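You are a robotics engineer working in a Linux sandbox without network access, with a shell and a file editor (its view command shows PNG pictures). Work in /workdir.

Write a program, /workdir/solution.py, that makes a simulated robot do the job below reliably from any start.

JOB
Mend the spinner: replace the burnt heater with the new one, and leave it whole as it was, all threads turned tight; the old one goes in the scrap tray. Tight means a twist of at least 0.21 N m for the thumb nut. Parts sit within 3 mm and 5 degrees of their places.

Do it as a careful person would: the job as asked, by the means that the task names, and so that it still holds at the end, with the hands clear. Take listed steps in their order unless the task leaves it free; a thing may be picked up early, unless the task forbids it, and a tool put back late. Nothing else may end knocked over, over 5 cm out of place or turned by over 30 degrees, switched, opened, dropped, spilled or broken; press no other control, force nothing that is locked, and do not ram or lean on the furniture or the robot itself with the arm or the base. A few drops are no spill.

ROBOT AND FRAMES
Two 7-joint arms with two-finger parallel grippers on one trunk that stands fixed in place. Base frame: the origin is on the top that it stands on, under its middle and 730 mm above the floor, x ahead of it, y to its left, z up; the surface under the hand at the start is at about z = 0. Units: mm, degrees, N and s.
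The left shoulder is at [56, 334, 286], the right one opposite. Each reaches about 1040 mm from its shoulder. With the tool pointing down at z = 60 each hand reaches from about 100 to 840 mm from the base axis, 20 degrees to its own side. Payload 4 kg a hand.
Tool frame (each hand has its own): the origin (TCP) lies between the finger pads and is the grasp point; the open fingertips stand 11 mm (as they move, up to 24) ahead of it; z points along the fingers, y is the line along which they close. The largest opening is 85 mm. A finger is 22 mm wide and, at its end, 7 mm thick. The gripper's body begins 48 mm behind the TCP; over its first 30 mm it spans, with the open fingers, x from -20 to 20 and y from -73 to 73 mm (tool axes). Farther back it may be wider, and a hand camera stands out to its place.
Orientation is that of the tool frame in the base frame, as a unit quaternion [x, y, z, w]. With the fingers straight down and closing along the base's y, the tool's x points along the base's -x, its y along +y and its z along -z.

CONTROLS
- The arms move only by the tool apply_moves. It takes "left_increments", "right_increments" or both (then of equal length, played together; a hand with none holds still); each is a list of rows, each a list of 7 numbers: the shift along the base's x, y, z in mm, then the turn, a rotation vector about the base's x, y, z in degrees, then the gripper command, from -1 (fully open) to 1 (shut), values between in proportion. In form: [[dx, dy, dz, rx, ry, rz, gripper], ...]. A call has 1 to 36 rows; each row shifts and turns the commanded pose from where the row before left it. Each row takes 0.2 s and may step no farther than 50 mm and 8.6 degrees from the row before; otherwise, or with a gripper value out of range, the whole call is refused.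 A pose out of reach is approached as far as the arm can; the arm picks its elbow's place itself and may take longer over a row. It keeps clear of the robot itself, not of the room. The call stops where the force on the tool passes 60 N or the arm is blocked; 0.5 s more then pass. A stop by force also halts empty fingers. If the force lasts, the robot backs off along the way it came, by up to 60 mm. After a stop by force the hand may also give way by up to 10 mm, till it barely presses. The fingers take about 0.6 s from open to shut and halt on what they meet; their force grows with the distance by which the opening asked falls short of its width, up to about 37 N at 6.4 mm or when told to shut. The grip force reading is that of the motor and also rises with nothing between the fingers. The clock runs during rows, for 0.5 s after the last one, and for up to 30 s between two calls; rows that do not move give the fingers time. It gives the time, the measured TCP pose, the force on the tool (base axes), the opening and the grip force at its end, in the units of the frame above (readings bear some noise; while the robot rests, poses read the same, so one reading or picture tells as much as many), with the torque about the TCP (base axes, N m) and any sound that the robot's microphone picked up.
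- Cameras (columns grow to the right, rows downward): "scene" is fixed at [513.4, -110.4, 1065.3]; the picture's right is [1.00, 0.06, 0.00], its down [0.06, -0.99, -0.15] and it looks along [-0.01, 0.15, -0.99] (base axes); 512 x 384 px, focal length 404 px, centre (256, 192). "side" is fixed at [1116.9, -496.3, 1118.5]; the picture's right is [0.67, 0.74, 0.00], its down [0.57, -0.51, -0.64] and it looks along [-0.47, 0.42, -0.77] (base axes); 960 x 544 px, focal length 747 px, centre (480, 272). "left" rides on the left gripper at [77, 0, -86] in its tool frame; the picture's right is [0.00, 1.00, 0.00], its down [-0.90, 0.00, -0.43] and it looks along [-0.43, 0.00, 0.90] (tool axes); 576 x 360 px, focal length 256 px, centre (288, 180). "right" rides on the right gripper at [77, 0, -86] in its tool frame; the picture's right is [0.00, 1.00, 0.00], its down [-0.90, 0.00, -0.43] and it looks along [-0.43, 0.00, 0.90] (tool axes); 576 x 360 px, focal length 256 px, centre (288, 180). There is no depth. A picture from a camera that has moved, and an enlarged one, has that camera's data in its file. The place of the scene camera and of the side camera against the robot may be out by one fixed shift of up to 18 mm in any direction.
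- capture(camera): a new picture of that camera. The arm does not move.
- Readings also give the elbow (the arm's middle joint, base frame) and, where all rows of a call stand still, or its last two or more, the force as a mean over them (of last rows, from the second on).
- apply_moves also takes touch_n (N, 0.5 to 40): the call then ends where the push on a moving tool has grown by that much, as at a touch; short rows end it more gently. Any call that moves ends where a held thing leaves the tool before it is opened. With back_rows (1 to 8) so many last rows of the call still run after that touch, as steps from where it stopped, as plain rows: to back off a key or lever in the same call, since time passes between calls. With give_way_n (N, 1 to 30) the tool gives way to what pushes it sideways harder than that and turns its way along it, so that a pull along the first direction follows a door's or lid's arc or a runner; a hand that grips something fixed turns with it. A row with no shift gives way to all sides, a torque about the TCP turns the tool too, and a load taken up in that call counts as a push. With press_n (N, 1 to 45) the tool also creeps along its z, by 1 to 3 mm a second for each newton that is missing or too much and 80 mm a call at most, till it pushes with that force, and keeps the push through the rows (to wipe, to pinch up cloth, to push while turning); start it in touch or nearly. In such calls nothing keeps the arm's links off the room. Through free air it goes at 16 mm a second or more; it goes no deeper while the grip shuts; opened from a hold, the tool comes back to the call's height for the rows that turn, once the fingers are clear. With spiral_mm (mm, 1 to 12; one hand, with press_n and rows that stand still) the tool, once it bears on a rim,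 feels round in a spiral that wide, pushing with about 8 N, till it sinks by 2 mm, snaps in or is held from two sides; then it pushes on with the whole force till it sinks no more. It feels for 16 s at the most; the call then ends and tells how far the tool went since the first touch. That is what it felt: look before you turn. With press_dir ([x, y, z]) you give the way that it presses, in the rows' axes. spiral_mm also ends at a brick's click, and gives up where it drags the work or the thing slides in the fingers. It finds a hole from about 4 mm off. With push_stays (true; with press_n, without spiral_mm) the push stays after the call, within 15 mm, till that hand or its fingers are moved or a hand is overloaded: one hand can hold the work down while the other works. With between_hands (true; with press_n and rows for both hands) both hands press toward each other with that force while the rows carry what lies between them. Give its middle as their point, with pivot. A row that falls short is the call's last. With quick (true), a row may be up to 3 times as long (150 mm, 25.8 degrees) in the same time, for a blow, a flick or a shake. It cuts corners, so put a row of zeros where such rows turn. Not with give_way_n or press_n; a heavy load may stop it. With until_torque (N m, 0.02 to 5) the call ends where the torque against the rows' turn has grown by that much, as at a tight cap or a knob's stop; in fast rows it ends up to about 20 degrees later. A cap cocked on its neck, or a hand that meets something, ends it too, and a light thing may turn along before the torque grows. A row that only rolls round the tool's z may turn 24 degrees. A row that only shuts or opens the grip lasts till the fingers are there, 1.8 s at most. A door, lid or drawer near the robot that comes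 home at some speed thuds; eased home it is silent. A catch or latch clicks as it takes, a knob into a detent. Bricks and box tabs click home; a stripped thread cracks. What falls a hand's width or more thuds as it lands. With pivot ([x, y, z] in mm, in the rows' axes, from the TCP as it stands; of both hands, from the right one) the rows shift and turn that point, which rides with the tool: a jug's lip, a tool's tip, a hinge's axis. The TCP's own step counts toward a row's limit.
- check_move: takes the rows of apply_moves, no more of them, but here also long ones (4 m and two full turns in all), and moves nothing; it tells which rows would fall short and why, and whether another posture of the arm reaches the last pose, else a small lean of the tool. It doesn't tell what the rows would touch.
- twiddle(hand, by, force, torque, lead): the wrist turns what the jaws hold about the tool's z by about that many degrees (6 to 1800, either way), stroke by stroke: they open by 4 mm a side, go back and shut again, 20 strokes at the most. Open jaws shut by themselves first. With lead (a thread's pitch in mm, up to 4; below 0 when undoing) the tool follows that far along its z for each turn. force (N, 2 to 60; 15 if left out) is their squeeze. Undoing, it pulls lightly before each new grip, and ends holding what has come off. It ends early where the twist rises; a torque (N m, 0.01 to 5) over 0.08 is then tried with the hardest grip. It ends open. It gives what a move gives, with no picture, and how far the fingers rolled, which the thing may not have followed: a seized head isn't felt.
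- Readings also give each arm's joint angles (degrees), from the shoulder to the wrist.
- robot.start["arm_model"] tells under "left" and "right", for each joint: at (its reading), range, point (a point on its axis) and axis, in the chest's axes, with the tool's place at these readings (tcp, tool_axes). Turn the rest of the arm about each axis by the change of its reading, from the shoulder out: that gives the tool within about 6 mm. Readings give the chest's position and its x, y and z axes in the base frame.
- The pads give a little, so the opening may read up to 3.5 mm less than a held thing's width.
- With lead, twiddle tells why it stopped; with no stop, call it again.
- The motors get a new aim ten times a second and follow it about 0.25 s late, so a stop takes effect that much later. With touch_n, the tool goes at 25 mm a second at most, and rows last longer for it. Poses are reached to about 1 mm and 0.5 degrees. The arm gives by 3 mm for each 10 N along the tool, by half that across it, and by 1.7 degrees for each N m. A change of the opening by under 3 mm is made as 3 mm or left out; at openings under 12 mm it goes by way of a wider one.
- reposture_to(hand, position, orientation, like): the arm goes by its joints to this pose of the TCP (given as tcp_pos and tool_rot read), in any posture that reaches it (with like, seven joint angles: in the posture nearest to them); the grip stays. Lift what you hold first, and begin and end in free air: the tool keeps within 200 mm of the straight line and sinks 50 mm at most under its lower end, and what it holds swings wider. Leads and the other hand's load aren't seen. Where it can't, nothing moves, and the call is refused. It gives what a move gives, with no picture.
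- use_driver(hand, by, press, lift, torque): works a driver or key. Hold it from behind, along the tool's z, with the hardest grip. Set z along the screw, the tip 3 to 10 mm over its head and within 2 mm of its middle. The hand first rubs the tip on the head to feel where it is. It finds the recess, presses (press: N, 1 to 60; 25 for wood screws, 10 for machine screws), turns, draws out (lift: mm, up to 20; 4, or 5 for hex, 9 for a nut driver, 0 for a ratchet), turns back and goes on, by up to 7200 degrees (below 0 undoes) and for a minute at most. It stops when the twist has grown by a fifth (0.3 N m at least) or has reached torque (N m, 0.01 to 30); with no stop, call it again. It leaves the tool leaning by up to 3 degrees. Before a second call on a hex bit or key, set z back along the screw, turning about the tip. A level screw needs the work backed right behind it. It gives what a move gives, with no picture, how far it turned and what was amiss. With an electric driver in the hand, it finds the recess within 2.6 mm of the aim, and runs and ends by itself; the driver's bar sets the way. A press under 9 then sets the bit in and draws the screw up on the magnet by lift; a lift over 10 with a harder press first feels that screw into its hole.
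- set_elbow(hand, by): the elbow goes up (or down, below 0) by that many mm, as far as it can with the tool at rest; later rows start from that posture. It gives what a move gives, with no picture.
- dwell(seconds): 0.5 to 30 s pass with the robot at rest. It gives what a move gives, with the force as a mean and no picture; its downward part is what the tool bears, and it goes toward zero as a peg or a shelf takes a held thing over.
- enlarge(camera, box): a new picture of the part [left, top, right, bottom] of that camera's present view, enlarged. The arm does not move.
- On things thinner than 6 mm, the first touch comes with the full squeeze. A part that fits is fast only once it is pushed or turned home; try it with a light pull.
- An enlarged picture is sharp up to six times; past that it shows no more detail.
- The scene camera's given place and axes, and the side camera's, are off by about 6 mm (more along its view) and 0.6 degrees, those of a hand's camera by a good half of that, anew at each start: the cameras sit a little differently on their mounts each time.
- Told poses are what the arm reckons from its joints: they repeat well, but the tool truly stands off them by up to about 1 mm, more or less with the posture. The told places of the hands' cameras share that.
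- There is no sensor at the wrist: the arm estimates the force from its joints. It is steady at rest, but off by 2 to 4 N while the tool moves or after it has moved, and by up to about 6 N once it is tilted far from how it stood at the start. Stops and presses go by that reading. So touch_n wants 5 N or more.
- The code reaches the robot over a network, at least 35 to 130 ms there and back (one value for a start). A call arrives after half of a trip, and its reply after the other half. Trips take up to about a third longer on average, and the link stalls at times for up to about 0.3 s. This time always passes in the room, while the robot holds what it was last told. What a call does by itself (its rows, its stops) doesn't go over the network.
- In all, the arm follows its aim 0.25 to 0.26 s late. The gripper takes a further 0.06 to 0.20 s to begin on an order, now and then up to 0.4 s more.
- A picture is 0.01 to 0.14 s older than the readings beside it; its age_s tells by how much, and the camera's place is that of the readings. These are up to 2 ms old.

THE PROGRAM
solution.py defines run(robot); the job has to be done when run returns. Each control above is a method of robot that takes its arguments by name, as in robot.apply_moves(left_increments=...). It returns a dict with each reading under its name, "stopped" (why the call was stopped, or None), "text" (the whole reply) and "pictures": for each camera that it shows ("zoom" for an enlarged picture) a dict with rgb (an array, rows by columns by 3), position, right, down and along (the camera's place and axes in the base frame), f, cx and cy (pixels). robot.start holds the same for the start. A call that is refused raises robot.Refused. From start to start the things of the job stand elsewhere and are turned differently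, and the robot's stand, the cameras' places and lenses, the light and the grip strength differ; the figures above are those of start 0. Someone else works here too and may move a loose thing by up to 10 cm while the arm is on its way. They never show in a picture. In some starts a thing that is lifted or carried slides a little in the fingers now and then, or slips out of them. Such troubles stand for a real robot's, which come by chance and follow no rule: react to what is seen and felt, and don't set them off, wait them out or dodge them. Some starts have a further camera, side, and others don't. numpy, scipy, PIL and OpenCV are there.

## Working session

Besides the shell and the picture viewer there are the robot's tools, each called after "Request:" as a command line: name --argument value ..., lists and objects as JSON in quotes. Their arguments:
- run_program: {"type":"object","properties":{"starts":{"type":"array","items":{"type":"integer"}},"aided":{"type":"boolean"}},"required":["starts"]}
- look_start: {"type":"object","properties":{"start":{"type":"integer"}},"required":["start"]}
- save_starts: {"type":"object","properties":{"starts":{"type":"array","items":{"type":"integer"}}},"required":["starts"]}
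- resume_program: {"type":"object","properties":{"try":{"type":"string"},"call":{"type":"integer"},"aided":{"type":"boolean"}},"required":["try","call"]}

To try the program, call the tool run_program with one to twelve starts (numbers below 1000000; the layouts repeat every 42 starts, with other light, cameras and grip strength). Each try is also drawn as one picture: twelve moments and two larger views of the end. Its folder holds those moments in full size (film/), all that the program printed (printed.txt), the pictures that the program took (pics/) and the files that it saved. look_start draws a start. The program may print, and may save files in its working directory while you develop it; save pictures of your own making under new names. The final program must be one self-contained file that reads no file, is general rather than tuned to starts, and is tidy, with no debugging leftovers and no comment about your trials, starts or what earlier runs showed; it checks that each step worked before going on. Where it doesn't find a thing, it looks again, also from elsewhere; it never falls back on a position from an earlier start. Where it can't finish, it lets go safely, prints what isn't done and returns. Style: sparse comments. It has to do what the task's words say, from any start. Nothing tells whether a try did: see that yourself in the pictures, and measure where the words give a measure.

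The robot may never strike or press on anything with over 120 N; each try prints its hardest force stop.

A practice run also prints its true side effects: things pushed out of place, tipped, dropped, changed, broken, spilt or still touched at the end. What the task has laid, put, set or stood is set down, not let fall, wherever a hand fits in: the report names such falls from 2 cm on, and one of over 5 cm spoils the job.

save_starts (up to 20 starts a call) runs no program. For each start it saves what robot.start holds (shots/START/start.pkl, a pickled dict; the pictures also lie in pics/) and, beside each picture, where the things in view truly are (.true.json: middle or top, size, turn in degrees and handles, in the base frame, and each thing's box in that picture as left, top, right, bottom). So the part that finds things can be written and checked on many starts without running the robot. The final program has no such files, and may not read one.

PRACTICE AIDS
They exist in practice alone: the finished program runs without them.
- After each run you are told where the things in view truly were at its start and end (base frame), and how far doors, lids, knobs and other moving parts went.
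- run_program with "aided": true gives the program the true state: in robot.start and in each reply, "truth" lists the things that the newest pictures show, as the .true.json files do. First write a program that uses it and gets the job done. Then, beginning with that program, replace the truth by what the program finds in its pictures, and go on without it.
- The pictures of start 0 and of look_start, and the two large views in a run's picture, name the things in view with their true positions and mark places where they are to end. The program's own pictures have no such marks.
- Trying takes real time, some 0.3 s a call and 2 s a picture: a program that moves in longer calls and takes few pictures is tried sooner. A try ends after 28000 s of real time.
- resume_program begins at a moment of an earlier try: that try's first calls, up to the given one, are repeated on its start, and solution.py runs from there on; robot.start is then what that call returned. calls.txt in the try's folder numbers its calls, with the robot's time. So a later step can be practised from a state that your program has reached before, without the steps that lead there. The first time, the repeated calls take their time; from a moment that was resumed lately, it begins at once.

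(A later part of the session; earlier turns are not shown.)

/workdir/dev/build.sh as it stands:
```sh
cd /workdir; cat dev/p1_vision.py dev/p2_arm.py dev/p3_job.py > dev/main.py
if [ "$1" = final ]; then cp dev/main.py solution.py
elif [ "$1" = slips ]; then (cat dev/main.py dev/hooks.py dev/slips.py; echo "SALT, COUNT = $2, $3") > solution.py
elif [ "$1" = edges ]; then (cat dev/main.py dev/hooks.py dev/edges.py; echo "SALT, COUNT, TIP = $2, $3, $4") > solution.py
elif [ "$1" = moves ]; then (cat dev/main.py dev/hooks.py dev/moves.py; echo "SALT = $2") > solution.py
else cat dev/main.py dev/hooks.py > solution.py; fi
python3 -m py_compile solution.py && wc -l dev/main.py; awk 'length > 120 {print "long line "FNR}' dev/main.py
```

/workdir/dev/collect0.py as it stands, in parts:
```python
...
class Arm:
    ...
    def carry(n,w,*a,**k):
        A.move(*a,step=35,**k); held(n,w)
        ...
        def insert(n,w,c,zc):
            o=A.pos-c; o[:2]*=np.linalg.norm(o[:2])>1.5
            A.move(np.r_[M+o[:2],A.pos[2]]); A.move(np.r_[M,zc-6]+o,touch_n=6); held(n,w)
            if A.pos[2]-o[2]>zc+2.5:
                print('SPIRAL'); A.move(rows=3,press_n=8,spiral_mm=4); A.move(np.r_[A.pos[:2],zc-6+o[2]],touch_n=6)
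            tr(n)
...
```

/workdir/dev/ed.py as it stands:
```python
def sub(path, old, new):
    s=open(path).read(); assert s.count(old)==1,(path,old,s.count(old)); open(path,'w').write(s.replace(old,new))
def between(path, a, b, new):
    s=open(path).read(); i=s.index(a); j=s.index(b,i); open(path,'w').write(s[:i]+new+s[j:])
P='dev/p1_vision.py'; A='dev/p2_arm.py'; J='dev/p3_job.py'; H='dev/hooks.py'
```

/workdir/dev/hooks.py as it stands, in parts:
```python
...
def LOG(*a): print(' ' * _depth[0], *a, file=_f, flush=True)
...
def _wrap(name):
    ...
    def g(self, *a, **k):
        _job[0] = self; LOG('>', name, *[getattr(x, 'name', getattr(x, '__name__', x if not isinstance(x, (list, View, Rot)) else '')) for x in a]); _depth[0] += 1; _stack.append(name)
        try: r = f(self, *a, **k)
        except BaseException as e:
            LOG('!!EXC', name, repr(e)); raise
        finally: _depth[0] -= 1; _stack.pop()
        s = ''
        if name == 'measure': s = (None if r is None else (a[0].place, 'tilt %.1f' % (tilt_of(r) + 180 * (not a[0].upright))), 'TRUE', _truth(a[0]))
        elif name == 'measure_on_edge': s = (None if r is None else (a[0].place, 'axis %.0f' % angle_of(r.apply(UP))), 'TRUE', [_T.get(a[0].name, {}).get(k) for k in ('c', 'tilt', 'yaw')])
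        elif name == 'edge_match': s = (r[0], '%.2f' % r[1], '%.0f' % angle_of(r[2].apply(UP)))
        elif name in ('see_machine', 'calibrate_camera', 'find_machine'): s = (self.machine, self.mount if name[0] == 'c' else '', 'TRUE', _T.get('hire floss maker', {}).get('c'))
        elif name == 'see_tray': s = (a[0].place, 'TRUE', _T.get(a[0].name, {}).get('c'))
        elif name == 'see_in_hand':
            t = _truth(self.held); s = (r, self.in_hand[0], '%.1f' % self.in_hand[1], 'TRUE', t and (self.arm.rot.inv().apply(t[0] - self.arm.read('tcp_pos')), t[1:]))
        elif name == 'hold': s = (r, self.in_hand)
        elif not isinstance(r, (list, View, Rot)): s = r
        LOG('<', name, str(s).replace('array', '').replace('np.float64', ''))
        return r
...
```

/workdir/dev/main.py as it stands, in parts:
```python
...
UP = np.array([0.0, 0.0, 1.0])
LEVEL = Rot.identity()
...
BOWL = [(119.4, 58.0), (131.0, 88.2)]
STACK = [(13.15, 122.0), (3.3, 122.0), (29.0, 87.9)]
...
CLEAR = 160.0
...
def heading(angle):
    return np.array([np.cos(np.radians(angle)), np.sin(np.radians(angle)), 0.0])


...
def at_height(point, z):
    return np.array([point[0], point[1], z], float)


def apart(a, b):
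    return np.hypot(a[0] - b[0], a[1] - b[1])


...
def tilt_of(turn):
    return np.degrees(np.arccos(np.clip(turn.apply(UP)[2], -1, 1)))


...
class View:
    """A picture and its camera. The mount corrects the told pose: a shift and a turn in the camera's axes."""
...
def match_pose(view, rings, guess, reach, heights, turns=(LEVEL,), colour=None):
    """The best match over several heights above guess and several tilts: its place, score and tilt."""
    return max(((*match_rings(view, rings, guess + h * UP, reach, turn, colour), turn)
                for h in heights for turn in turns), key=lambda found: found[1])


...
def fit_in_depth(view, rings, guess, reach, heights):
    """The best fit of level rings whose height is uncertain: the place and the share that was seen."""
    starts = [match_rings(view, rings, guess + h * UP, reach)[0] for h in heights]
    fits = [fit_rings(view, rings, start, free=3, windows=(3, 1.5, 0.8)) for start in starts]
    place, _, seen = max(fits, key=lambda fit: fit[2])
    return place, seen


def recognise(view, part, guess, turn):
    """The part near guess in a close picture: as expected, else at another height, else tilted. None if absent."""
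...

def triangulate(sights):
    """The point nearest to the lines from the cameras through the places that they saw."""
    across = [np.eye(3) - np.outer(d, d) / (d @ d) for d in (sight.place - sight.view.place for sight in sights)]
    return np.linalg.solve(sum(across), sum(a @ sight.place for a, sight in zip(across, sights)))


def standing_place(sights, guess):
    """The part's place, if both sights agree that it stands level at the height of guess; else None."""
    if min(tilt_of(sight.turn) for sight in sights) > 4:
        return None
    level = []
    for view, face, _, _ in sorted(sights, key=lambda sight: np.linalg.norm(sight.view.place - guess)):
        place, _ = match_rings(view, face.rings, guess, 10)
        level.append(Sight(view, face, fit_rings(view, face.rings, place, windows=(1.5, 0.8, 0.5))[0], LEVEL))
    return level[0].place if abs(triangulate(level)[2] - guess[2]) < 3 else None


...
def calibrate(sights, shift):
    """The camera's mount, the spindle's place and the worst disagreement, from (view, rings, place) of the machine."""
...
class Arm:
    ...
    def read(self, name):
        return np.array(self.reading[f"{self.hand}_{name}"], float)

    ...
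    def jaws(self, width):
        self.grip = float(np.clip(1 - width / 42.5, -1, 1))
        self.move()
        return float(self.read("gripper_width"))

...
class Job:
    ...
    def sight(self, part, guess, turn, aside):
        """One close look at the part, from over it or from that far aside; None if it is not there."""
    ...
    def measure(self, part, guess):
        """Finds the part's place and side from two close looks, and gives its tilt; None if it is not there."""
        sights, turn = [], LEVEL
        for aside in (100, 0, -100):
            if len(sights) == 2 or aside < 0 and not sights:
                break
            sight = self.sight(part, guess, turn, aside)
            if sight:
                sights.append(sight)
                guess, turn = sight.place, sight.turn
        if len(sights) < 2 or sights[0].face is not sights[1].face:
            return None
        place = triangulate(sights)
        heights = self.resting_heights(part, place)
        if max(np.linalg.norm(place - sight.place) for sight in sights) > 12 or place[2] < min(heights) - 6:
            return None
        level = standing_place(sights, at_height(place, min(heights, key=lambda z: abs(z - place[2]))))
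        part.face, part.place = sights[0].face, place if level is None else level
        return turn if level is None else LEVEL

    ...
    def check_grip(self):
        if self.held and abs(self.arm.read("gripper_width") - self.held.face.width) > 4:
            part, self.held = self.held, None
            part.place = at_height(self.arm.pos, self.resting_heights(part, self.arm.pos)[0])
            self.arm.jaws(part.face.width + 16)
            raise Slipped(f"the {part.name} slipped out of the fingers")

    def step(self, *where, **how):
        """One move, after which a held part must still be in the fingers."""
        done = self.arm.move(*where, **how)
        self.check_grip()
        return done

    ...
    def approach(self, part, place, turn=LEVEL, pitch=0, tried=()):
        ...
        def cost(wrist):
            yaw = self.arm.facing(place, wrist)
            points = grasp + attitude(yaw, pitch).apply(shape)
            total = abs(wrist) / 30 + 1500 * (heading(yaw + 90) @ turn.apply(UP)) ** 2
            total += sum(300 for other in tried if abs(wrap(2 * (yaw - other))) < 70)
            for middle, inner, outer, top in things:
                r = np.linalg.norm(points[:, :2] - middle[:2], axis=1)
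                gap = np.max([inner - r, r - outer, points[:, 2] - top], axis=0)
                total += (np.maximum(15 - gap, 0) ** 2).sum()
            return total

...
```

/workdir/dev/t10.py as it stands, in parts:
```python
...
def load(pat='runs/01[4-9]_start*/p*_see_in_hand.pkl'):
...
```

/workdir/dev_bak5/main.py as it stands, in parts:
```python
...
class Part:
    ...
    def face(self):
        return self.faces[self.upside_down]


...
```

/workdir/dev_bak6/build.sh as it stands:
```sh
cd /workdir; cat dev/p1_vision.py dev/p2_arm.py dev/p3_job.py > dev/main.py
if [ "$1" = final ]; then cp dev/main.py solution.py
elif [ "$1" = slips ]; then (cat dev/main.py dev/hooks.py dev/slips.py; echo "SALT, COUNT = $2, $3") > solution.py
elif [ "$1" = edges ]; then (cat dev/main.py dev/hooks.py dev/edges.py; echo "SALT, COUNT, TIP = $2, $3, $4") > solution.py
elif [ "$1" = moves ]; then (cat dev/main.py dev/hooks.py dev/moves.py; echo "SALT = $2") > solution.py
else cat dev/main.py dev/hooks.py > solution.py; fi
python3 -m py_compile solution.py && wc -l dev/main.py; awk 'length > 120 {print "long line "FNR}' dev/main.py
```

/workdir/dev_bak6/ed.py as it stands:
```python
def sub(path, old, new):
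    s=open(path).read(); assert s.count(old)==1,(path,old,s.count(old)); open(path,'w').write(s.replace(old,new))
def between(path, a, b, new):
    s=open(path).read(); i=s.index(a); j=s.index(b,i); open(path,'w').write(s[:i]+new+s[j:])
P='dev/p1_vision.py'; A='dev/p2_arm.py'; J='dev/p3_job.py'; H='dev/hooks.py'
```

```bash
cd /workdir && n=$(grep -n 'is_seated False' runs/033_start131/log.txt | head -1 | cut -d: -f1); sed -n "$((n-42)),$((n+3))p" runs/033_start131/log.txt | sed 's/ J \[.*//' | cut -c1-200; grep -n -B12 -A14 'lower 24' runs/033_start131/log.txt | sed 's/ J \[.*//' | cut -c1-200
```

```text
   #263 t522 appl 1[0. 0. 0. 0. 0. 0.] g1.00  -> [262.9, -206.5, 132.1] F [2.0, -1.8, 0.8] Mz 0.05 w 27.3 38.0
   #264 t530 appl 36[   0.     0.    -0.8    0.     0.  -300. ] g1.00 {'until_torque': 0.35} -> [262.9, -206.0, 131.2] F [1.4, -2.5, 1.9] Mz -0.06 w 27.3 38.1
   #265 t531 appl 1[0. 0. 0. 0. 0. 0.] g0.02  -> [262.9, -206.0, 131.1] F [1.3, -2.5, 1.5] Mz -0.05 w 41.1 0.2
   #266 t539 appl 36[  0.    0.   -0.1   0.    0.  300. ] g0.02  -> [262.9, -206.4, 131.3] F [0.2, -2.2, 0.7] Mz -0.03 w 41.1 0.0
   #267 t540 appl 1[0. 0. 0. 0. 0. 0.] g1.00  -> [262.8, -206.3, 131.2] F [0.1, -1.4, 0.5] Mz -0.07 w 27.3 37.6
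   #268 t543 appl 36[   0.     0.    -0.2    0.     0.  -300. ] g1.00 {'until_torque': 0.35} -> [262.7, -206.2, 131.0] F [1.4, -1.6, -0.1] Mz -0.24 w 27.3 37.3
   #269 t544 appl 1[0. 0. 0. 0. 0. 0.] g0.02  -> [262.7, -206.2, 130.9] F [1.5, -1.9, -0.4] Mz 0.0 w 41.1 0.1
   #270 t547 appl 12[ 0.2 -0.1  0.  -0.2 -0.1 98.2] g0.02  -> [262.6, -206.1, 131.2] F [1.0, -2.0, -1.9] Mz 0.02 w 41.1 0.1
   #271 t548 appl 1[0. 0. 0. 0. 0. 0.] g1.00  -> [262.6, -206.3, 131.2] F [0.4, -2.7, -1.0] Mz -0.18 w 27.6 38.0
   > is_tight
    #272 t549 appl 2[ 0.  0.  0.  0.  0. -4.] g1.00  -> [262.6, -206.2, 131.2] F [0.6, -2.8, 0.6] Mz 0.16 w 27.6 37.6
    #273 t550 appl 2[ 0.  0.  0.  0.  0. -4.] g1.00  -> [262.7, -206.2, 131.2] F [-0.3, -3.7, -0.2] Mz 0.24 w 27.3 38.0
    #274 t551 appl 2[ 0.  0.  0.  0.  0. -4.] g1.00  -> [262.6, -206.2, 131.2] F [-0.3, -3.0, 0.3] Mz 0.4 w 26.7 37.5
    #275 t552 appl 2[ 0.  0.  0.  0.  0. -4.] g1.00  -> [262.6, -206.2, 131.2] F [1.6, -3.4, -0.5] Mz 0.48 w 27.3 37.7
   < is_tight True
  < tighten True
  #276 t553 appl 1[0. 0. 0. 0. 0. 0.] g-0.02  -> [262.6, -206.2, 131.2] F [1.3, -2.7, -1.5] Mz 0.0 w 43.2 0.0
  #277 t554 appl 1[ 0.  0. 40.  0.  0.  0.] g-0.02  -> [262.5, -206.4, 171.5] F [0.9, -1.0, 1.4] Mz -0.17 w 43.2 0.0
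  > is_seated thumb nut 122.0
   > locate thumb nut
    #278 t555 appl 1[0. 0. 0. 0. 0. 0.] g-1.00  -> [262.3, -206.1, 171.3] F [0.8, -3.9, 0.2] Mz -0.07 w 85.2 0.2
    > measure thumb nut [ 262.9 -206.3  122. ]
     #279 t558 appl 16[ -51.8   85.4   22.8    0.     0.  -134. ] g-1.00  -> [210.8, -120.7, 193.4] F [1.4, -3.6, 0.1] Mz -0.06 w 85.2 0.0
     pic 44 {'camera': 'right', 'box': [335, 121, 530, 243]}
     . match_pose 1 [ 262.9 -206.9  122. ] 0.82 tilt 0
     . fit_rings [ 263.4 -204.5  124.9] tilt 2.2 seen 0.92
     . match_pose 1 [ 262.9 -206.9  122. ] 0.41 tilt 0
     . fit_rings [ 262.7 -210.9  117.3] tilt 15.4 seen 0.42
     #282 t562 appl 6[ 52.6 -83.7 -17.    0.    0.   45.3] g-1.00  -> [263.9, -205.4, 176.4] F [1.4, -1.5, -0.9] Mz -0.03 w 85.2 0.2
     pic 45 {'camera': 'right', 'box': [177, 127, 395, 264]}
     . match_pose 1 [ 263.4 -203.9  124.9] 0.78 tilt 2
     . fit_rings [ 263.5 -203.5  126.2] tilt 3.5 seen 0.90
     . match_pose 1 [ 263.4 -204.5  124.9] 0.42 tilt 2
     . fit_rings [ 262.2 -209.   116.4] tilt 16.1 seen 0.52
     . triangulate [ 263.5 -203.5  126.1]
     . match_rings [ 264.1 -202.3  128. ] 0.79
     . fit_rings [ 263.9 -202.2  128. ] tilt 0.0 seen 0.56
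     . match_rings [ 263.5 -201.7  128. ] 0.81
     . fit_rings [ 263.6 -201.8  128. ] tilt 0.0 seen 0.72
     . triangulate [ 263.6 -203.1  126.3]
    < measure ((([ 263.9, -202.2,  128. ]), 'tilt 0.0'), 'TRUE', (([ 263. , -206. ,  121.5]), 0, 'age', 0))
   < locate 
  < is_seated False
 < fasten False
 > fasten
  > unscrew
413-    . match_rings [ 255.5 -210.2  142.4] 0.47
414-    . fit_rings [ 262.3 -205.9  151.6] tilt 0.4 seen 0.80
415-    . match_rings [ 259.4 -207.8  139.4] 0.21
416-    . fit_rings [ 259.7 -207.4  141.7] tilt 8.2 seen 0.30
417-    . match_rings [ 258.3 -208.5  136.4] 0.22
418-    . fit_rings [ 259.5 -207.6  140.9] tilt 9.0 seen 0.32
419-    . match_rings [ 262.1 -206.1  133.4] 0.19
420-    . fit_rings [ 263.2 -205.5  134.6] tilt 2.1 seen 0.24
421-   < see_in_hand (True, ([-0.4, -0.1,  8.5]), '0.0', 'TRUE', (([-0. ,  0.2,  8.9]), (0, 'age', 0)))
422-   #187 t357 appl 1[ 0.4  0.  -5.4  0.   0.   0. ] g1.00  -> [263.3, -205.9, 154.2] F [0.2, -1.5, -0.9] Mz 0.14 w 33.9 38.3
423-   > lower [ 263.  -206.2  105. ]
424-    #188 t358 appl 10[  0.    0.  -48.9   0.    0.    0. ] g1.00 {'touch_n': 6} -> [263.8, -205.3, 137.8] F [0.2, -1.4, -0.3] Mz 0.11 w 33.9 37.6
425:   < lower 24.254053466348267
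426-   #189 t360 appl 5[ 0.   0.  22.2  0.   0.   0. ] g1.00 {'touch_n': 14} -> [263.0, -205.9, 160.4] F [0.0, -1.2, -0.2] Mz -0.05 w 33.9 38.0
427-   #190 t361 appl 1[-0.6 -0.7 -0.1 -0.2 -0.1 -0.2] g1.00  -> [263.1, -206.6, 159.7] F [1.3, -1.0, 0.8] Mz -0.01 w 33.9 38.0
428-   > see_machine
429-    pic 34 {'camera': 'right'}
430-    . match_rings [ 263.  -206.2    0. ] 0.54
431-    . fit_rings [ 263.  -206.1    0. ] tilt 0.0 seen 0.65
432-   < see_machine (([ 263. , -206.1,    0. ]), '', 'TRUE', ([ 264., -206.,   58.]))
433-   > see_in_hand
434-    pic 35 {'camera': 'right', 'box': [116, 136, 455, 347]}
435-    . match_rings [ 264.6 -205.8  153.9] 0.71
436-    . fit_rings [ 262.6 -206.8  151.3] tilt 0.2 seen 0.82
437-    . match_rings [ 262.4 -207.1  150.9] 0.75
438-    . fit_rings [ 262.6 -206.9  151.2] tilt 0.2 seen 0.82
439-    . match_rings [ 260.7 -208.1  147.9] 0.68
```

```bash
cd /workdir && ls runs/032_start131/pics | grep png | tr '\n' ' '; python3 - <<'E'
import glob,cv2,numpy as np,os
fs=sorted(glob.glob('runs/032_start131/pics/*.png'))
fs=[f for f in fs if int(os.path.basename(f).split('_')[0])>0][-44:-2]
ims=[]
for f in fs:
    im=cv2.resize(cv2.imread(f),(208,130)); cv2.putText(im,os.path.basename(f)[:3],(2,14),0,0.5,(0,255,0),1); ims.append(im)
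while len(ims)%7: ims.append(np.zeros_like(ims[0]))
cv2.imwrite('dev/m.png',np.vstack([np.hstack(ims[i:i+7]) for i in range(0,len(ims),7)]))
E
```

```text
000_left.png 000_right.png 000_scene.png 000_side.png 009_right.png 012_right.png 016_right.png 020_right.png 023_right.png 026_zoom.png 030_right.png 032_zoom.png 036_right.png 038_zoom.png 039_scene.png 040_side.png 042_right.png 095_right.png 106_zoom.png 110_zoom.png 118_right.png 128_right.png 133_zoom.png 137_zoom.png 154_right.png 156_zoom.png 160_zoom.png 165_zoom.png 169_right.png 180_right.png 182_zoom.png 193_zoom.png 197_zoom.png 202_zoom.png 206_zoom.png 216_right.png 218_zoom.png 227_zoom.png 230_zoom.png 234_zoom.png 238_zoom.png 248_right.png 250_zoom.png 258_zoom.png 261_zoom.png 265_zoom.png 269_zoom.png 281_right.png 284_zoom.png 287_zoom.png 291_zoom.png 299_right.png 301_zoom.png 309_zoom.png 313_zoom.png 317_zoom.png 320_zoom.png 332_right.png 335_zoom.png 339_zoom.png 342_zoom.png 350_right.png 352_zoom.png 360_zoom.png 364_zoom.png 418_zoom.png 421_zoom.png 424_right.png 427_zoom.png 
```

View /workdir/dev/m.png

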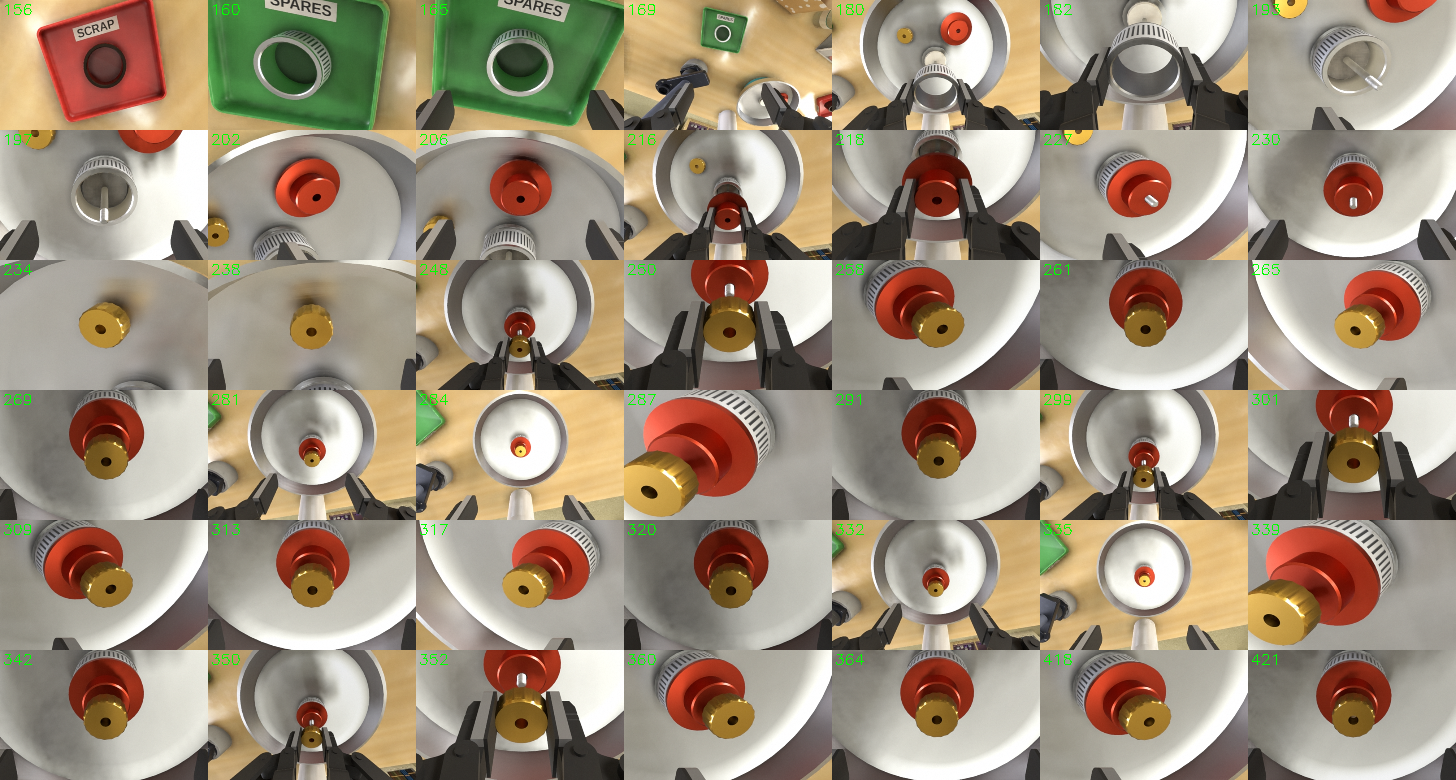

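```bash
cd /workdir && cat runs/032_start131/pics/258_zoom.json; echo; cat > dev/replay.py <<'E'
import sys,json,glob,cv2,numpy as np
sys.path.insert(0,'dev')
from main import *
np.set_printoptions(precision=1,suppress=True)
def pic(d,n):
    f=glob.glob(f'{d}/pics/{n:03d}_*.png')[0]; j=json.load(open(f[:-4]+'.json')); j['rgb']=cv2.imread(f)[...,::-1]; return j
E
python3 - <<'E'
exec(open('dev/replay.py').read())
d='runs/032_start131'; m=np.array([263,-206,0.])
S=[]
for n in (12,16,20,23,26,30,32,36,38):
    v=View(pic(d,n))
    if n in (26,32,38):
        top,seen=fit_in_depth(v,STACK,place,12,(-3,0,3)); S.append((v,STACK,top))
    else:
        place,_,_=match_pose(v,BOWL,m,130,(-12,0,12)); place,seen=fit_in_depth(v,BOWL,at_height(place,0),30,range(-20,21,4)); S.append((v,BOWL,place))
mount,sp,worst=calibrate(S,np.zeros(3)); print(mount,sp,worst)
class R: pass
import pickle; r=R(); r.start=pickle.load(open('shots/5/start.pkl','rb')); job=Job(r); nut=job.nut
for a,b in ((258,261),(265,269),(287,291),(309,313),(317,320),(339,342),(360,364),(418,421)):
    guess,turn,ss=at_height(sp,128),LEVEL,[]
    for n in (a,b):
        v=View(pic(d,n),mount); s=recognise(v,nut,guess,turn)
        if s: ss.append(s); guess,turn=s.place,s.turn; print('  ',n,s.place,'tilt %.1f'%tilt_of(s.turn),s.turn.apply(UP)[:2]*57,nut.faces.index(s.face),'cam',v.place)
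    if len(ss)==2:
        p=triangulate(ss); u=[(s.place-s.view.place)/np.linalg.norm(s.place-s.view.place) for s in ss]
        print(a,b,'tri',p,'angle %.0f'%np.degrees(np.arccos(u[0]@u[1])),standing_place(ss,at_height(p,128 if p[2]>125 else 122)))
E
```

```text
{"position": [276.8, -81.1, 287.2], "right": [0.5172, -0.8559, -0.0025], "down": [-0.7723, -0.4679, 0.4298], "along": [-0.369, -0.2204, -0.9029], "f": 755.2, "cx": -138.4, "cy": 177.0, "age_s": 0.023}
[ 0.9 -2.4  5.6 -0.2  0.2 -0.4] [ 262.8 -205.7    0. ] 0.255448325680944
   258 [ 263.2 -204.1  131.1] tilt 2.4 [ 0.2 -2.4] 0 cam [277.  -82.  281.2]
   261 [ 263.2 -203.6  131.3] tilt 2.8 [-0.7 -2.7] 0 cam [ 281.7 -130.3  264.4]
258 261 tri [ 263.3 -203.2  132.1] angle 11 None
   265 [ 262.6 -204.8  127.4] tilt 1.0 [-0.8  0.7] 0 cam [ 381.7 -249.4  285.4]
   269 [ 263.8 -205.   129.9] tilt 2.3 [-2.3 -0.4] 0 cam [ 328.2 -165.7  260.5]
265 269 tri [ 263.4 -205.2  128.8] angle 30 [ 262.9 -205.6  128. ]
   287 [ 262.7 -204.8  127.6] tilt 0.6 [-0.4  0.5] 0 cam [ 374.3 -255.6  235.7]
   291 [ 264.1 -205.1  130.5] tilt 2.5 [-2.4 -0.6] 0 cam [ 327.7 -166.1  260.9]
287 291 tri [ 263.6 -205.4  128.8] angle 39 [ 262.9 -205.9  128. ]
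   309 [ 263.  -203.8  131.3] tilt 2.6 [ 0.7 -2.5] 0 cam [276.7 -81.8 281.2]
   313 [ 263.  -203.9  131.1] tilt 3.3 [ 0.4 -3.3] 0 cam [ 262.1 -126.4  263.6]
309 313 tri [ 263.  -203.7  131.4] angle 10 None
   317 [ 262.9 -204.8  127.7] tilt 1.1 [-0.7  0.8] 0 cam [ 381.  -248.2  284.3]
   320 [ 263.9 -204.8  130.2] tilt 2.3 [-2.1 -0.9] 0 cam [ 328.2 -165.   260.8]
317 320 tri [ 263.5 -205.1  128.8] angle 30 [ 262.9 -205.5  128. ]
   339 [ 262.6 -204.8  127.3] tilt 0.5 [-0.4  0.3] 0 cam [ 373.8 -255.8  235.9]
   342 [ 264.4 -204.5  131.4] tilt 3.3 [-3.2 -0.8] 0 cam [ 329.3 -166.1  259.9]
339 342 tri [ 263.1 -205.3  128.2] angle 38 [ 262.7 -205.6  128. ]
   360 [ 263.  -204.1  130.9] tilt 2.4 [ 0.6 -2.3] 0 cam [277.3 -81.5 281.5]
   364 [ 263.3 -203.4  132.1] tilt 3.5 [-1.1 -3.3] 0 cam [ 281.6 -129.5  263.4]
360 364 tri [ 263.1 -204.1  130.8] angle 10 [ 262.8 -205.7  128. ]
   418 [ 263.1 -203.9  125. ] tilt 2.4 [ 0.2 -2.4] 0 cam [276.8 -80.  274.8]
   421 [ 263.5 -203.7  125.6] tilt 3.1 [-0.4 -3. ] 0 cam [ 281.5 -128.8  257.5]
418 421 tri [ 263.1 -204.6  124. ] angle 10 [ 263.  -205.7  122. ]
```

```bash
cd /workdir && python3 - <<'E'
exec(open('dev/ed.py').read())
sub(P,'''def triangulate(sights):''','''def parallax(sights):
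    """The widest angle between the lines of sight."""
    ways = np.array([sight.place - sight.view.place for sight in sights])
    ways /= np.linalg.norm(ways, axis=1, keepdims=True)
    return np.degrees(np.arccos(min((ways @ ways.T).min(), 1)))


def triangulate(sights):''')
sub(P,'''if both sights agree''','''if the sights agree''')
sub(J,'''from two close looks, and gives its tilt; None if it is not there."""''','''from close looks, and gives its tilt; None if it is not there."""''')
sub(J,'''            if len(sights) == 2 or aside < 0 and not sights:''','''            if aside < 0 and (not sights or parallax(sights) > 20):''')
sub(J,'''        if len(sights) < 2 or sights[0].face is not sights[1].face:''','''        if len(sights) < 2 or any(sight.face is not sights[0].face for sight in sights):''')
sub(J,'''            total = abs(wrist) / 30 + 1500 * (heading(yaw + 90) @ turn.apply(UP)) ** 2''','''            total = abs(wrist) / 30 + 2000 * max(abs(heading(yaw + 90) @ turn.apply(UP)) - 0.07, 0) ** 2''')
E
sh dev/build.sh; grep -n "triangulate" dev/hooks.py | cut -c1-220
```

```text
1209 dev/main.py
73:_wrapf('triangulate', str); _wrapf('fit_in_depth', lambda r: '%s seen %.2f' % r); _wrapf('match_rings', lambda r: '%s %.2f' % (r[0], r[1])); _wrapf('fit_rings', lambda r: '%s tilt %.1f seen %.2f' % (r[0], tilt_of(r[1]
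```

```bash
cd /workdir && cat dev/slips.py
```

```text
# ---- dev: let parts fall on purpose, to practise the recovery
_rng = [None]; _plan = {}
_go = Job.go
def _go2(self, pos, yaw, pitch=0.0, clear=CLEAR):
    if _rng[0] is None:
        _rng[0] = np.random.default_rng(int(sum(abs(np.array(t.get('centre', [0]))).sum() for t in self.robot.start['truth'] if t['name'] == 'hire floss maker')) + 1000 * SALT)
        r = _rng[0]
        for n in r.permutation(['thumb nut', 'lid', 'burnt heater', 'new heater'])[:COUNT]:
            _plan[n] = dict(phase=r.integers(2) if n in ('thumb nut', 'lid') else 0, r=r.uniform(6, 45) if n in ('thumb nut', 'lid') else r.uniform(12, 105))
    part, arm = self.held, self.arm
    p = part and _plan.get(part.name)
    if p and arm.hand == 'right' and apart(pos, arm.pos) > 40:
        a, b = apart(arm.pos, self.machine), apart(pos, self.machine)
        if min(a, b) < p['r'] < max(a, b) and (part.name.endswith('heater') or (a > b) == p['phase']):
            del _plan[part.name]
            self.step(at_height(arm.pos, max(arm.pos[2], CLEAR)))
            f = min(np.linspace(0, 1, 200), key=lambda f: abs(apart(arm.pos + f * (pos - arm.pos), self.machine) - p['r']))
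            self.step(at_height(arm.pos + f * (pos - arm.pos), CLEAR), arm.yaw + f * (yaw - arm.yaw), arm.pitch)
            LOG('!!DROP', part.name, 'r %.0f' % p['r'])
            arm.jaws(part.face.width + 7); arm.jaws(0); self.check_grip()
    return _go(self, pos, yaw, pitch, clear)
Job.go = _go2
```

```bash
cd /workdir && cat > dev/carry.py <<'E'


# ---- dev: let each heater fall somewhere on its way, to practise the recovery
_rng = [None]; _plan = {}
_go = Job.go
def _go2(self, pos, yaw, pitch=0.0, clear=CLEAR):
    if _rng[0] is None:
        _rng[0] = r = np.random.default_rng(int(sum(abs(np.array(t.get('centre', [0]))).sum() for t in self.robot.start['truth'] if t['name'] == 'hire floss maker')) + 1000 * SALT)
        for n in ('burnt heater', 'new heater'): _plan[n] = r.uniform(0.3, 1.0)
    part, arm = self.held, self.arm
    if part and part.name in _plan and arm.hand == 'right' and apart(pos, arm.pos) > 180:
        f = _plan.pop(part.name); f = f if part is self.old else 1 - f
        self.step(at_height(arm.pos, max(arm.pos[2], CLEAR)))
        self.step(at_height(arm.pos + f * (pos - arm.pos), CLEAR), arm.yaw + f * (yaw - arm.yaw), arm.pitch + f * (pitch - arm.pitch))
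        LOG('!!DROP', part.name, 'r %.0f of %.0f' % (apart(arm.pos, self.machine), apart((self.scrap if part is self.old else self.spares).place, self.machine)))
        arm.jaws(part.face.width + 7); arm.jaws(0); self.check_grip()
    return _go(self, pos, yaw, pitch, clear)
Job.go = _go2
E
python3 - <<'E'
exec(open('/workdir/dev/ed.py').read())
sub('/workdir/dev/build.sh','elif [ "$1" = moves ]','elif [ "$1" = carry ]; then (cat dev/main.py dev/hooks.py dev/carry.py; echo "SALT = $2") > solution.py\nelif [ "$1" = moves ]')
E
sh dev/build.sh carry 1
```

```text
1209 dev/main.py
```

Request:
run_program --starts '[131,210,211,213,214,217,218,220,223,224]' --aided true

```text
start 131: the program ran to its end; ended at 2564 s after 756 calls; force stops 0; side effects: none; picture: runs/034_start131/film.png
truly, at the start (base frame, mm): hire floss maker middle [263.0, -206.0, 58.0], turned -52.0 degrees; new heater middle [156.0, 116.0, 17.0], turned -26.0 degrees; spinner lid middle [263.0, -206.0, 92.0], turned -52.0 degrees; thumb nut middle [263.0, -206.0, 114.0], turned -52.0 degrees; burnt heater middle [263.0, -206.0, 71.0], turned -52.0 degrees; scrap tray top [614.0, -377.0, 4.0], turned -80.0 degrees; favour jar lid middle [506.0, 81.0, 81.0], turned 135.0 degrees; favour jar middle [506.0, 81.0, 43.0], turned 135.0 degrees; floss maker leaflet middle [713.0, -123.0, 133.0], turned -46.0 degrees; kraft party bag middle [392.0, 194.0, 59.0]
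truly, at the end (base frame, mm): hire floss maker middle [264.0, -206.0, 58.0], turned -52.0 degrees; new heater middle [176.0, -104.0, 28.0], turned 69.0 degrees; spinner lid middle [336.0, -207.0, 62.0], turned -84.0 degrees; thumb nut middle [278.0, -132.0, 58.0], turned 91.0 degrees; burnt heater middle [614.0, -377.0, 17.0], turned -53.0 degrees; scrap tray top [614.0, -377.0, 4.0], turned -80.0 degrees; floss maker leaflet middle [852.0, 24.0, 99.0], turned -38.0 degrees; favour jar lid middle [506.0, 81.0, 81.0], turned 135.0 degrees; favour jar middle [506.0, 81.0, 43.0], turned 135.0 degrees; kraft party bag middle [392.0, 194.0, 59.0]
truly, parts that move: second chair seat turns from 0 (shut) to 360 (open) degrees: 0 at the start, -0.3 to 0 on the way, -0.3 at the end
the burnt heater slipped out of the fingers
the new heater slipped out of the fingers
Stopped: the new heater was not found. Not done: fit the new heater; put the lid on; screw the thumb nut tight; check the scrap tray.

start 210: the program ran to its end; ended at 764 s after 368 calls; force stops 0; side effects: none; picture: runs/034_start210/film.png
truly, at the start (base frame, mm): hire floss maker middle [465.0, -24.0, 58.0], turned 31.0 degrees; new heater middle [146.0, 101.0, 17.0], turned -12.0 degrees; spinner lid middle [465.0, -24.0, 92.0], turned 31.0 degrees; thumb nut middle [465.0, -24.0, 114.0], turned 31.0 degrees; burnt heater middle [465.0, -24.0, 71.0], turned 31.0 degrees; scrap tray top [789.0, 78.0, 4.0], turned 11.0 degrees; favour jar lid middle [400.0, 315.0, 81.0], turned -180.0 degrees; favour jar middle [400.0, 315.0, 43.0], turned -180.0 degrees; kraft party bag middle [240.0, 315.0, 59.0]; floss maker leaflet middle [672.0, 292.0, 133.0], turned 6.0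 degrees
truly, at the end (base frame, mm): hire floss maker middle [465.0, -24.0, 58.0], turned 31.0 degrees; new heater middle [465.0, -24.0, 71.0], turned -58.0 degrees; spinner lid middle [465.0, -24.0, 92.0], turned 20.0 degrees; thumb nut middle [465.0, -24.0, 113.0], turned 71.0 degrees; burnt heater middle [788.0, 76.0, 17.0], turned 45.0 degrees; scrap tray top [789.0, 78.0, 4.0], turned 11.0 degrees; scrap tray middle [789.0, 78.0, 11.0], turned 11.0 degrees; floss maker leaflet middle [672.0, 292.0, 133.0], turned 6.0 degrees; favour jar lid middle [400.0, 315.0, 81.0], turned -180.0 degrees; kraft party bag middle [240.0, 315.0, 59.0]; favour jar middle [400.0, 315.0, 43.0], turned -180.0 degrees
the burnt heater slipped out of the fingers
the new heater slipped out of the fingers
The spinner is mended.

start 211: the program ran to its end; ended at 1820 s after 572 calls; force stops 0; side effects: maker burnt was dropped, not set down; picture: runs/034_start211/film.png
truly, at the start (base frame, mm): hire floss maker middle [443.0, 4.0, 58.0], turned -22.0 degrees; new heater middle [168.0, 55.0, 17.0], turned 9.0 degrees; spinner lid middle [443.0, 4.0, 92.0], turned -22.0 degrees; thumb nut middle [443.0, 4.0, 114.0], turned -22.0 degrees; burnt heater middle [443.0, 4.0, 71.0], turned -22.0 degrees; scrap tray top [767.0, 19.0, 4.0], turned 7.0 degrees; favour jar lid middle [400.0, 315.0, 81.0], turned -180.0 degrees; favour jar middle [400.0, 315.0, 43.0], turned -180.0 degrees; kraft party bag middle [240.0, 315.0, 59.0]
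truly, at the end (base frame, mm): hire floss maker middle [443.0, 5.0, 58.0], turned -22.0 degrees; new heater middle [292.0, 16.0, 28.0], turned 102.0 degrees; spinner lid middle [514.0, 16.0, 62.0], turned -54.0 degrees; thumb nut middle [443.0, 82.0, 58.0], turned 104.0 degrees; burnt heater middle [767.0, 20.0, 17.0], turned -40.0 degrees; scrap tray top [767.0, 20.0, 4.0], turned 7.0 degrees; spares tray middle [167.0, 59.0, 11.0], turned 9.0 degrees; favour jar lid middle [400.0, 315.0, 81.0], turned -180.0 degrees; kraft party bag middle [240.0, 315.0, 59.0]; favour jar middle [400.0, 315.0, 43.0], turned -180.0 degrees
the burnt heater slipped out of the fingers
the new heater slipped out of the fingers
Stopped: the new heater could not be picked up. Not done: fit the new heater; put the lid on; screw the thumb nut tight; check the scrap tray.

start 213: the program ran to its end; ended at 831 s after 406 calls; force stops 0; side effects: none; picture: runs/034_start213/film.png
truly, at the start (base frame, mm): hire floss maker middle [449.0, -44.0, 58.0], turned 27.0 degrees; new heater middle [165.0, 99.0, 17.0], turned -25.0 degrees; spinner lid middle [449.0, -44.0, 92.0], turned 27.0 degrees; thumb nut middle [449.0, -44.0, 114.0], turned 27.0 degrees; burnt heater middle [449.0, -44.0, 71.0], turned 27.0 degrees; scrap tray top [765.0, 68.0, 4.0], turned 15.0 degrees; favour jar lid middle [400.0, 315.0, 81.0], turned -180.0 degrees; favour jar middle [400.0, 315.0, 43.0], turned -180.0 degrees; kraft party bag middle [240.0, 315.0, 59.0]; floss maker leaflet middle [736.0, 292.0, 133.0], turned 2.0 degrees; spares tray middle [166.0, 103.0, 11.0], turned -25.0 degrees
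truly, at the end (base frame, mm): hire floss maker middle [449.0, -44.0, 58.0], turned 27.0 degrees; new heater middle [208.0, 110.0, 17.0], turned -114.0 degrees; spinner lid middle [521.0, -38.0, 62.0], turned -5.0 degrees; thumb nut middle [457.0, 31.0, 58.0], turned 160.0 degrees; burnt heater middle [766.0, 68.0, 17.0], turned 12.0 degrees; scrap tray top [765.0, 68.0, 4.0], turned 15.0 degrees; spares tray middle [156.0, 92.0, 11.0], turned -18.0 degrees; kraft party bag middle [240.0, 315.0, 59.0]; favour jar lid middle [400.0, 315.0, 81.0], turned -180.0 degrees; favour jar middle [400.0, 315.0, 43.0], turned -180.0 degrees
the burnt heater slipped out of the fingers
the new heater slipped out of the fingers
Stopped: the new heater could not be picked up. Not done: fit the new heater; put the lid on; screw the thumb nut tight; check the scrap tray.

start 214: the program ran to its end; ended at 1334 s after 379 calls; force stops 0; side effects: desk jar was pushed out of place; maker burnt was dropped, not set down; picture: runs/034_start214/film.png
truly, at the start (base frame, mm): hire floss maker middle [267.0, -136.0, 58.0], turned -81.0 degrees; new heater middle [312.0, 228.0, 17.0], turned -104.0 degrees; spinner lid middle [267.0, -136.0, 92.0], turned -81.0 degrees; thumb nut middle [267.0, -136.0, 114.0], turned -81.0 degrees; burnt heater middle [267.0, -136.0, 71.0], turned -81.0 degrees; scrap tray top [340.0, -461.0, 4.0], turned -93.0 degrees; favour jar lid middle [565.0, -50.0, 81.0], turned 90.0 degrees; kraft party bag middle [565.0, 110.0, 59.0]; floss maker leaflet middle [543.0, -354.0, 133.0], turned -89.0 degrees; favour jar middle [565.0, -50.0, 43.0], turned 90.0 degrees; scrap tray middle [340.0, -461.0, 11.0], turned -93.0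 degrees; spares tray middle [316.0, 227.0, 11.0], turned -104.0 degrees
truly, at the end (base frame, mm): hire floss maker middle [267.0, -136.0, 58.0], turned -81.0 degrees; new heater middle [312.0, 228.0, 17.0], turned -104.0 degrees; spinner lid middle [337.0, -122.0, 62.0], turned -113.0 degrees; thumb nut middle [265.0, -61.0, 58.0], turned 46.0 degrees; burnt heater middle [328.0, -373.0, 26.0], turned -86.0 degrees; scrap tray top [341.0, -467.0, 4.0], turned -93.0 degrees; scrap tray middle [341.0, -467.0, 11.0], turned -93.0 degrees; floss maker leaflet middle [586.0, -223.0, 133.0], turned -89.0 degrees; favour box middle [412.0, 630.0, 33.0], turned 3.0 degrees
truly, parts that move: second chair seat turns from 0 (shut) to 360 (open) degrees: 0 at the start, 0 to 0 on the way, 0 at the end
the burnt heater slipped out of the fingers
Stopped: the burnt heater was not found. Not done: put the burnt heater in the scrap tray; fit the new heater; put the lid on; screw the thumb nut tight; check the scrap tray.

start 217: the program ran to its end; ended at 829 s after 436 calls; force stops 0; side effects: maker burnt was dropped, not set down; picture: runs/034_start217/film.png
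truly, at the start (base frame, mm): hire floss maker middle [336.0, -159.0, 58.0], turned -64.0 degrees; new heater middle [149.0, 118.0, 17.0], turned -60.0 degrees; spinner lid middle [336.0, -159.0, 92.0], turned -64.0 degrees; thumb nut middle [336.0, -159.0, 114.0], turned -64.0 degrees; burnt heater middle [336.0, -159.0, 71.0], turned -64.0 degrees; scrap tray top [623.0, -368.0, 4.0], turned -10.0 degrees; favour jar lid middle [506.0, 81.0, 81.0], turned 135.0 degrees; favour jar middle [506.0, 81.0, 43.0], turned 135.0 degrees; scrap tray middle [623.0, -368.0, 11.0], turned -10.0 degrees; kraft party bag middle [392.0, 194.0, 59.0]
truly, at the end (base frame, mm): hire floss maker middle [336.0, -159.0, 58.0], turned -64.0 degrees; new heater middle [149.0, 118.0, 17.0], turned -60.0 degrees; spinner lid middle [408.0, -159.0, 62.0], turned -110.0 degrees; thumb nut middle [349.0, -84.0, 58.0], turned -170.0 degrees; burnt heater middle [278.0, -331.0, 13.0], turned -114.0 degrees; scrap tray top [624.0, -369.0, 4.0], turned -10.0 degrees; scrap tray middle [624.0, -369.0, 11.0], turned -10.0 degrees
the thumb nut slipped out of the fingers
the burnt heater slipped out of the fingers
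Stopped: the burnt heater could not be picked up. Not done: put the burnt heater in the scrap tray; fit the new heater; put the lid on; screw the thumb nut tight; check the scrap tray.

start 218: the program ran to its end; ended at 633 s after 348 calls; force stops 0; side effects: none; picture: runs/034_start218/film.png
truly, at the start (base frame, mm): hire floss maker middle [438.0, 6.0, 58.0], turned 14.0 degrees; new heater middle [148.0, 159.0, 17.0], turned 0.0 degrees; spinner lid middle [438.0, 6.0, 92.0], turned 14.0 degrees; thumb nut middle [438.0, 6.0, 114.0], turned 14.0 degrees; burnt heater middle [438.0, 6.0, 71.0], turned 14.0 degrees; scrap tray top [828.0, 29.0, 4.0], turned 4.0 degrees; favour jar lid middle [400.0, 315.0, 81.0], turned -180.0 degrees; favour jar middle [400.0, 315.0, 43.0], turned -180.0 degrees; floss maker leaflet middle [685.0, 301.0, 133.0], turned 3.0 degrees; kraft party bag middle [240.0, 315.0, 59.0]
truly, at the end (base frame, mm): 
the burnt heater slipped out of the fingers
the burnt heater slipped out of the fingers
Stopped: the burnt heater could not be picked up. Not done: put the burnt heater in the scrap tray; fit the new heater; put the lid on; screw the thumb nut tight; check the scrap tray.

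start 220: the program ran to its end; ended at 810 s after 400 calls; force stops 0; side effects: none; picture: runs/034_start220/film.png
truly, at the start (base frame, mm): hire floss maker middle [315.0, -216.0, 58.0], turned -71.0 degrees; new heater middle [125.0, 100.0, 17.0], turned -35.0 degrees; spinner lid middle [315.0, -216.0, 92.0], turned -71.0 degrees; thumb nut middle [315.0, -216.0, 114.0], turned -71.0 degrees; burnt heater middle [315.0, -216.0, 71.0], turned -71.0 degrees; scrap tray top [588.0, -335.0, 4.0], turned -28.0 degrees; favour jar lid middle [506.0, 81.0, 81.0], turned 135.0 degrees; favour jar middle [506.0, 81.0, 43.0], turned 135.0 degrees; floss maker leaflet middle [679.0, -138.0, 133.0], turned -46.0 degrees; scrap tray middle [588.0, -335.0, 11.0], turned -28.0 degrees; kraft party bag middle [392.0, 194.0, 59.0]
truly, at the end (base frame, mm): hire floss maker middle [315.0, -216.0, 58.0], turned -71.0 degrees; new heater middle [315.0, -216.0, 71.0], turned -162.0 degrees; spinner lid middle [316.0, -216.0, 92.0], turned -87.0 degrees; thumb nut middle [315.0, -216.0, 113.0], turned -36.0 degrees; burnt heater middle [592.0, -336.0, 17.0], turned -135.0 degrees; scrap tray top [591.0, -336.0, 4.0], turned -28.0 degrees; scrap tray middle [591.0, -336.0, 11.0], turned -28.0 degrees; floss maker leaflet middle [679.0, -138.0, 133.0], turned -46.0 degrees
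truly, parts that move: second chair seat turns from 0 (shut) to 360 (open) degrees: 0 at the start, 0 to 0 on the way, 0 at the end
the burnt heater slipped out of the fingers
the new heater slipped out of the fingers
The spinner is mended.

start 223: the program ran to its end; ended at 689 s after 370 calls; force stops 0; side effects: maker burnt was dropped, not set down; picture: runs/034_start223/film.png
truly, at the start (base frame, mm): hire floss maker middle [441.0, -58.0, 58.0], turned 16.0 degrees; new heater middle [156.0, 41.0, 17.0], turned -19.0 degrees; spinner lid middle [441.0, -58.0, 92.0], turned 16.0 degrees; thumb nut middle [441.0, -58.0, 114.0], turned 16.0 degrees; burnt heater middle [441.0, -58.0, 71.0], turned 16.0 degrees; scrap tray top [708.0, 58.0, 4.0], turned -12.0 degrees; favour jar lid middle [400.0, 315.0, 81.0], turned -180.0 degrees; favour jar middle [400.0, 315.0, 43.0], turned -180.0 degrees; floss maker leaflet middle [671.0, 289.0, 133.0], turned -4.0 degrees; kraft party bag middle [240.0, 315.0, 59.0]; spares tray middle [157.0, 45.0, 11.0], turned -19.0 degrees; scrap tray middle [708.0, 58.0, 11.0], turned -12.0 degrees
truly, at the end (base frame, mm): 
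the burnt heater slipped out of the fingers
the new heater slipped out of the fingers
The spinner is mended.

start 224: the program ran to its end; ended at 872 s after 457 calls; force stops 0; side effects: none; picture: runs/034_start224/film.png
truly, at the start (base frame, mm): hire floss maker middle [506.0, -19.0, 58.0], turned 19.0 degrees; new heater middle [165.0, 59.0, 17.0], turned 1.0 degrees; spinner lid middle [506.0, -19.0, 92.0], turned 19.0 degrees; thumb nut middle [506.0, -19.0, 114.0], turned 19.0 degrees; burnt heater middle [506.0, -19.0, 71.0], turned 19.0 degrees; scrap tray top [775.0, 84.0, 4.0], turned 7.0 degrees; favour jar lid middle [400.0, 315.0, 81.0], turned -180.0 degrees; favour jar middle [400.0, 315.0, 43.0], turned -180.0 degrees; kraft party bag middle [240.0, 315.0, 59.0]; floss maker leaflet middle [721.0, 298.0, 133.0], turned -2.0 degrees
truly, at the end (base frame, mm): hire floss maker middle [506.0, -19.0, 58.0], turned 19.0 degrees; new heater middle [506.0, -19.0, 71.0], turned -177.0 degrees; spinner lid middle [505.0, -19.0, 92.0], turned 6.0 degrees; thumb nut middle [506.0, -19.0, 113.0], turned 70.0 degrees; burnt heater middle [776.0, 85.0, 17.0], turned 142.0 degrees; scrap tray top [775.0, 85.0, 4.0], turned 7.0 degrees; scrap tray middle [775.0, 85.0, 11.0], turned 7.0 degrees; floss maker leaflet middle [721.0, 298.0, 133.0], turned -2.0 degrees; favour jar lid middle [400.0, 315.0, 81.0], turned -180.0 degrees; kraft party bag middle [240.0, 315.0, 59.0]; favour jar middle [400.0, 315.0, 43.0], turned -180.0 degrees
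the burnt heater slipped out of the fingers
the new heater slipped out of the fingers
The spinner is mended.
```

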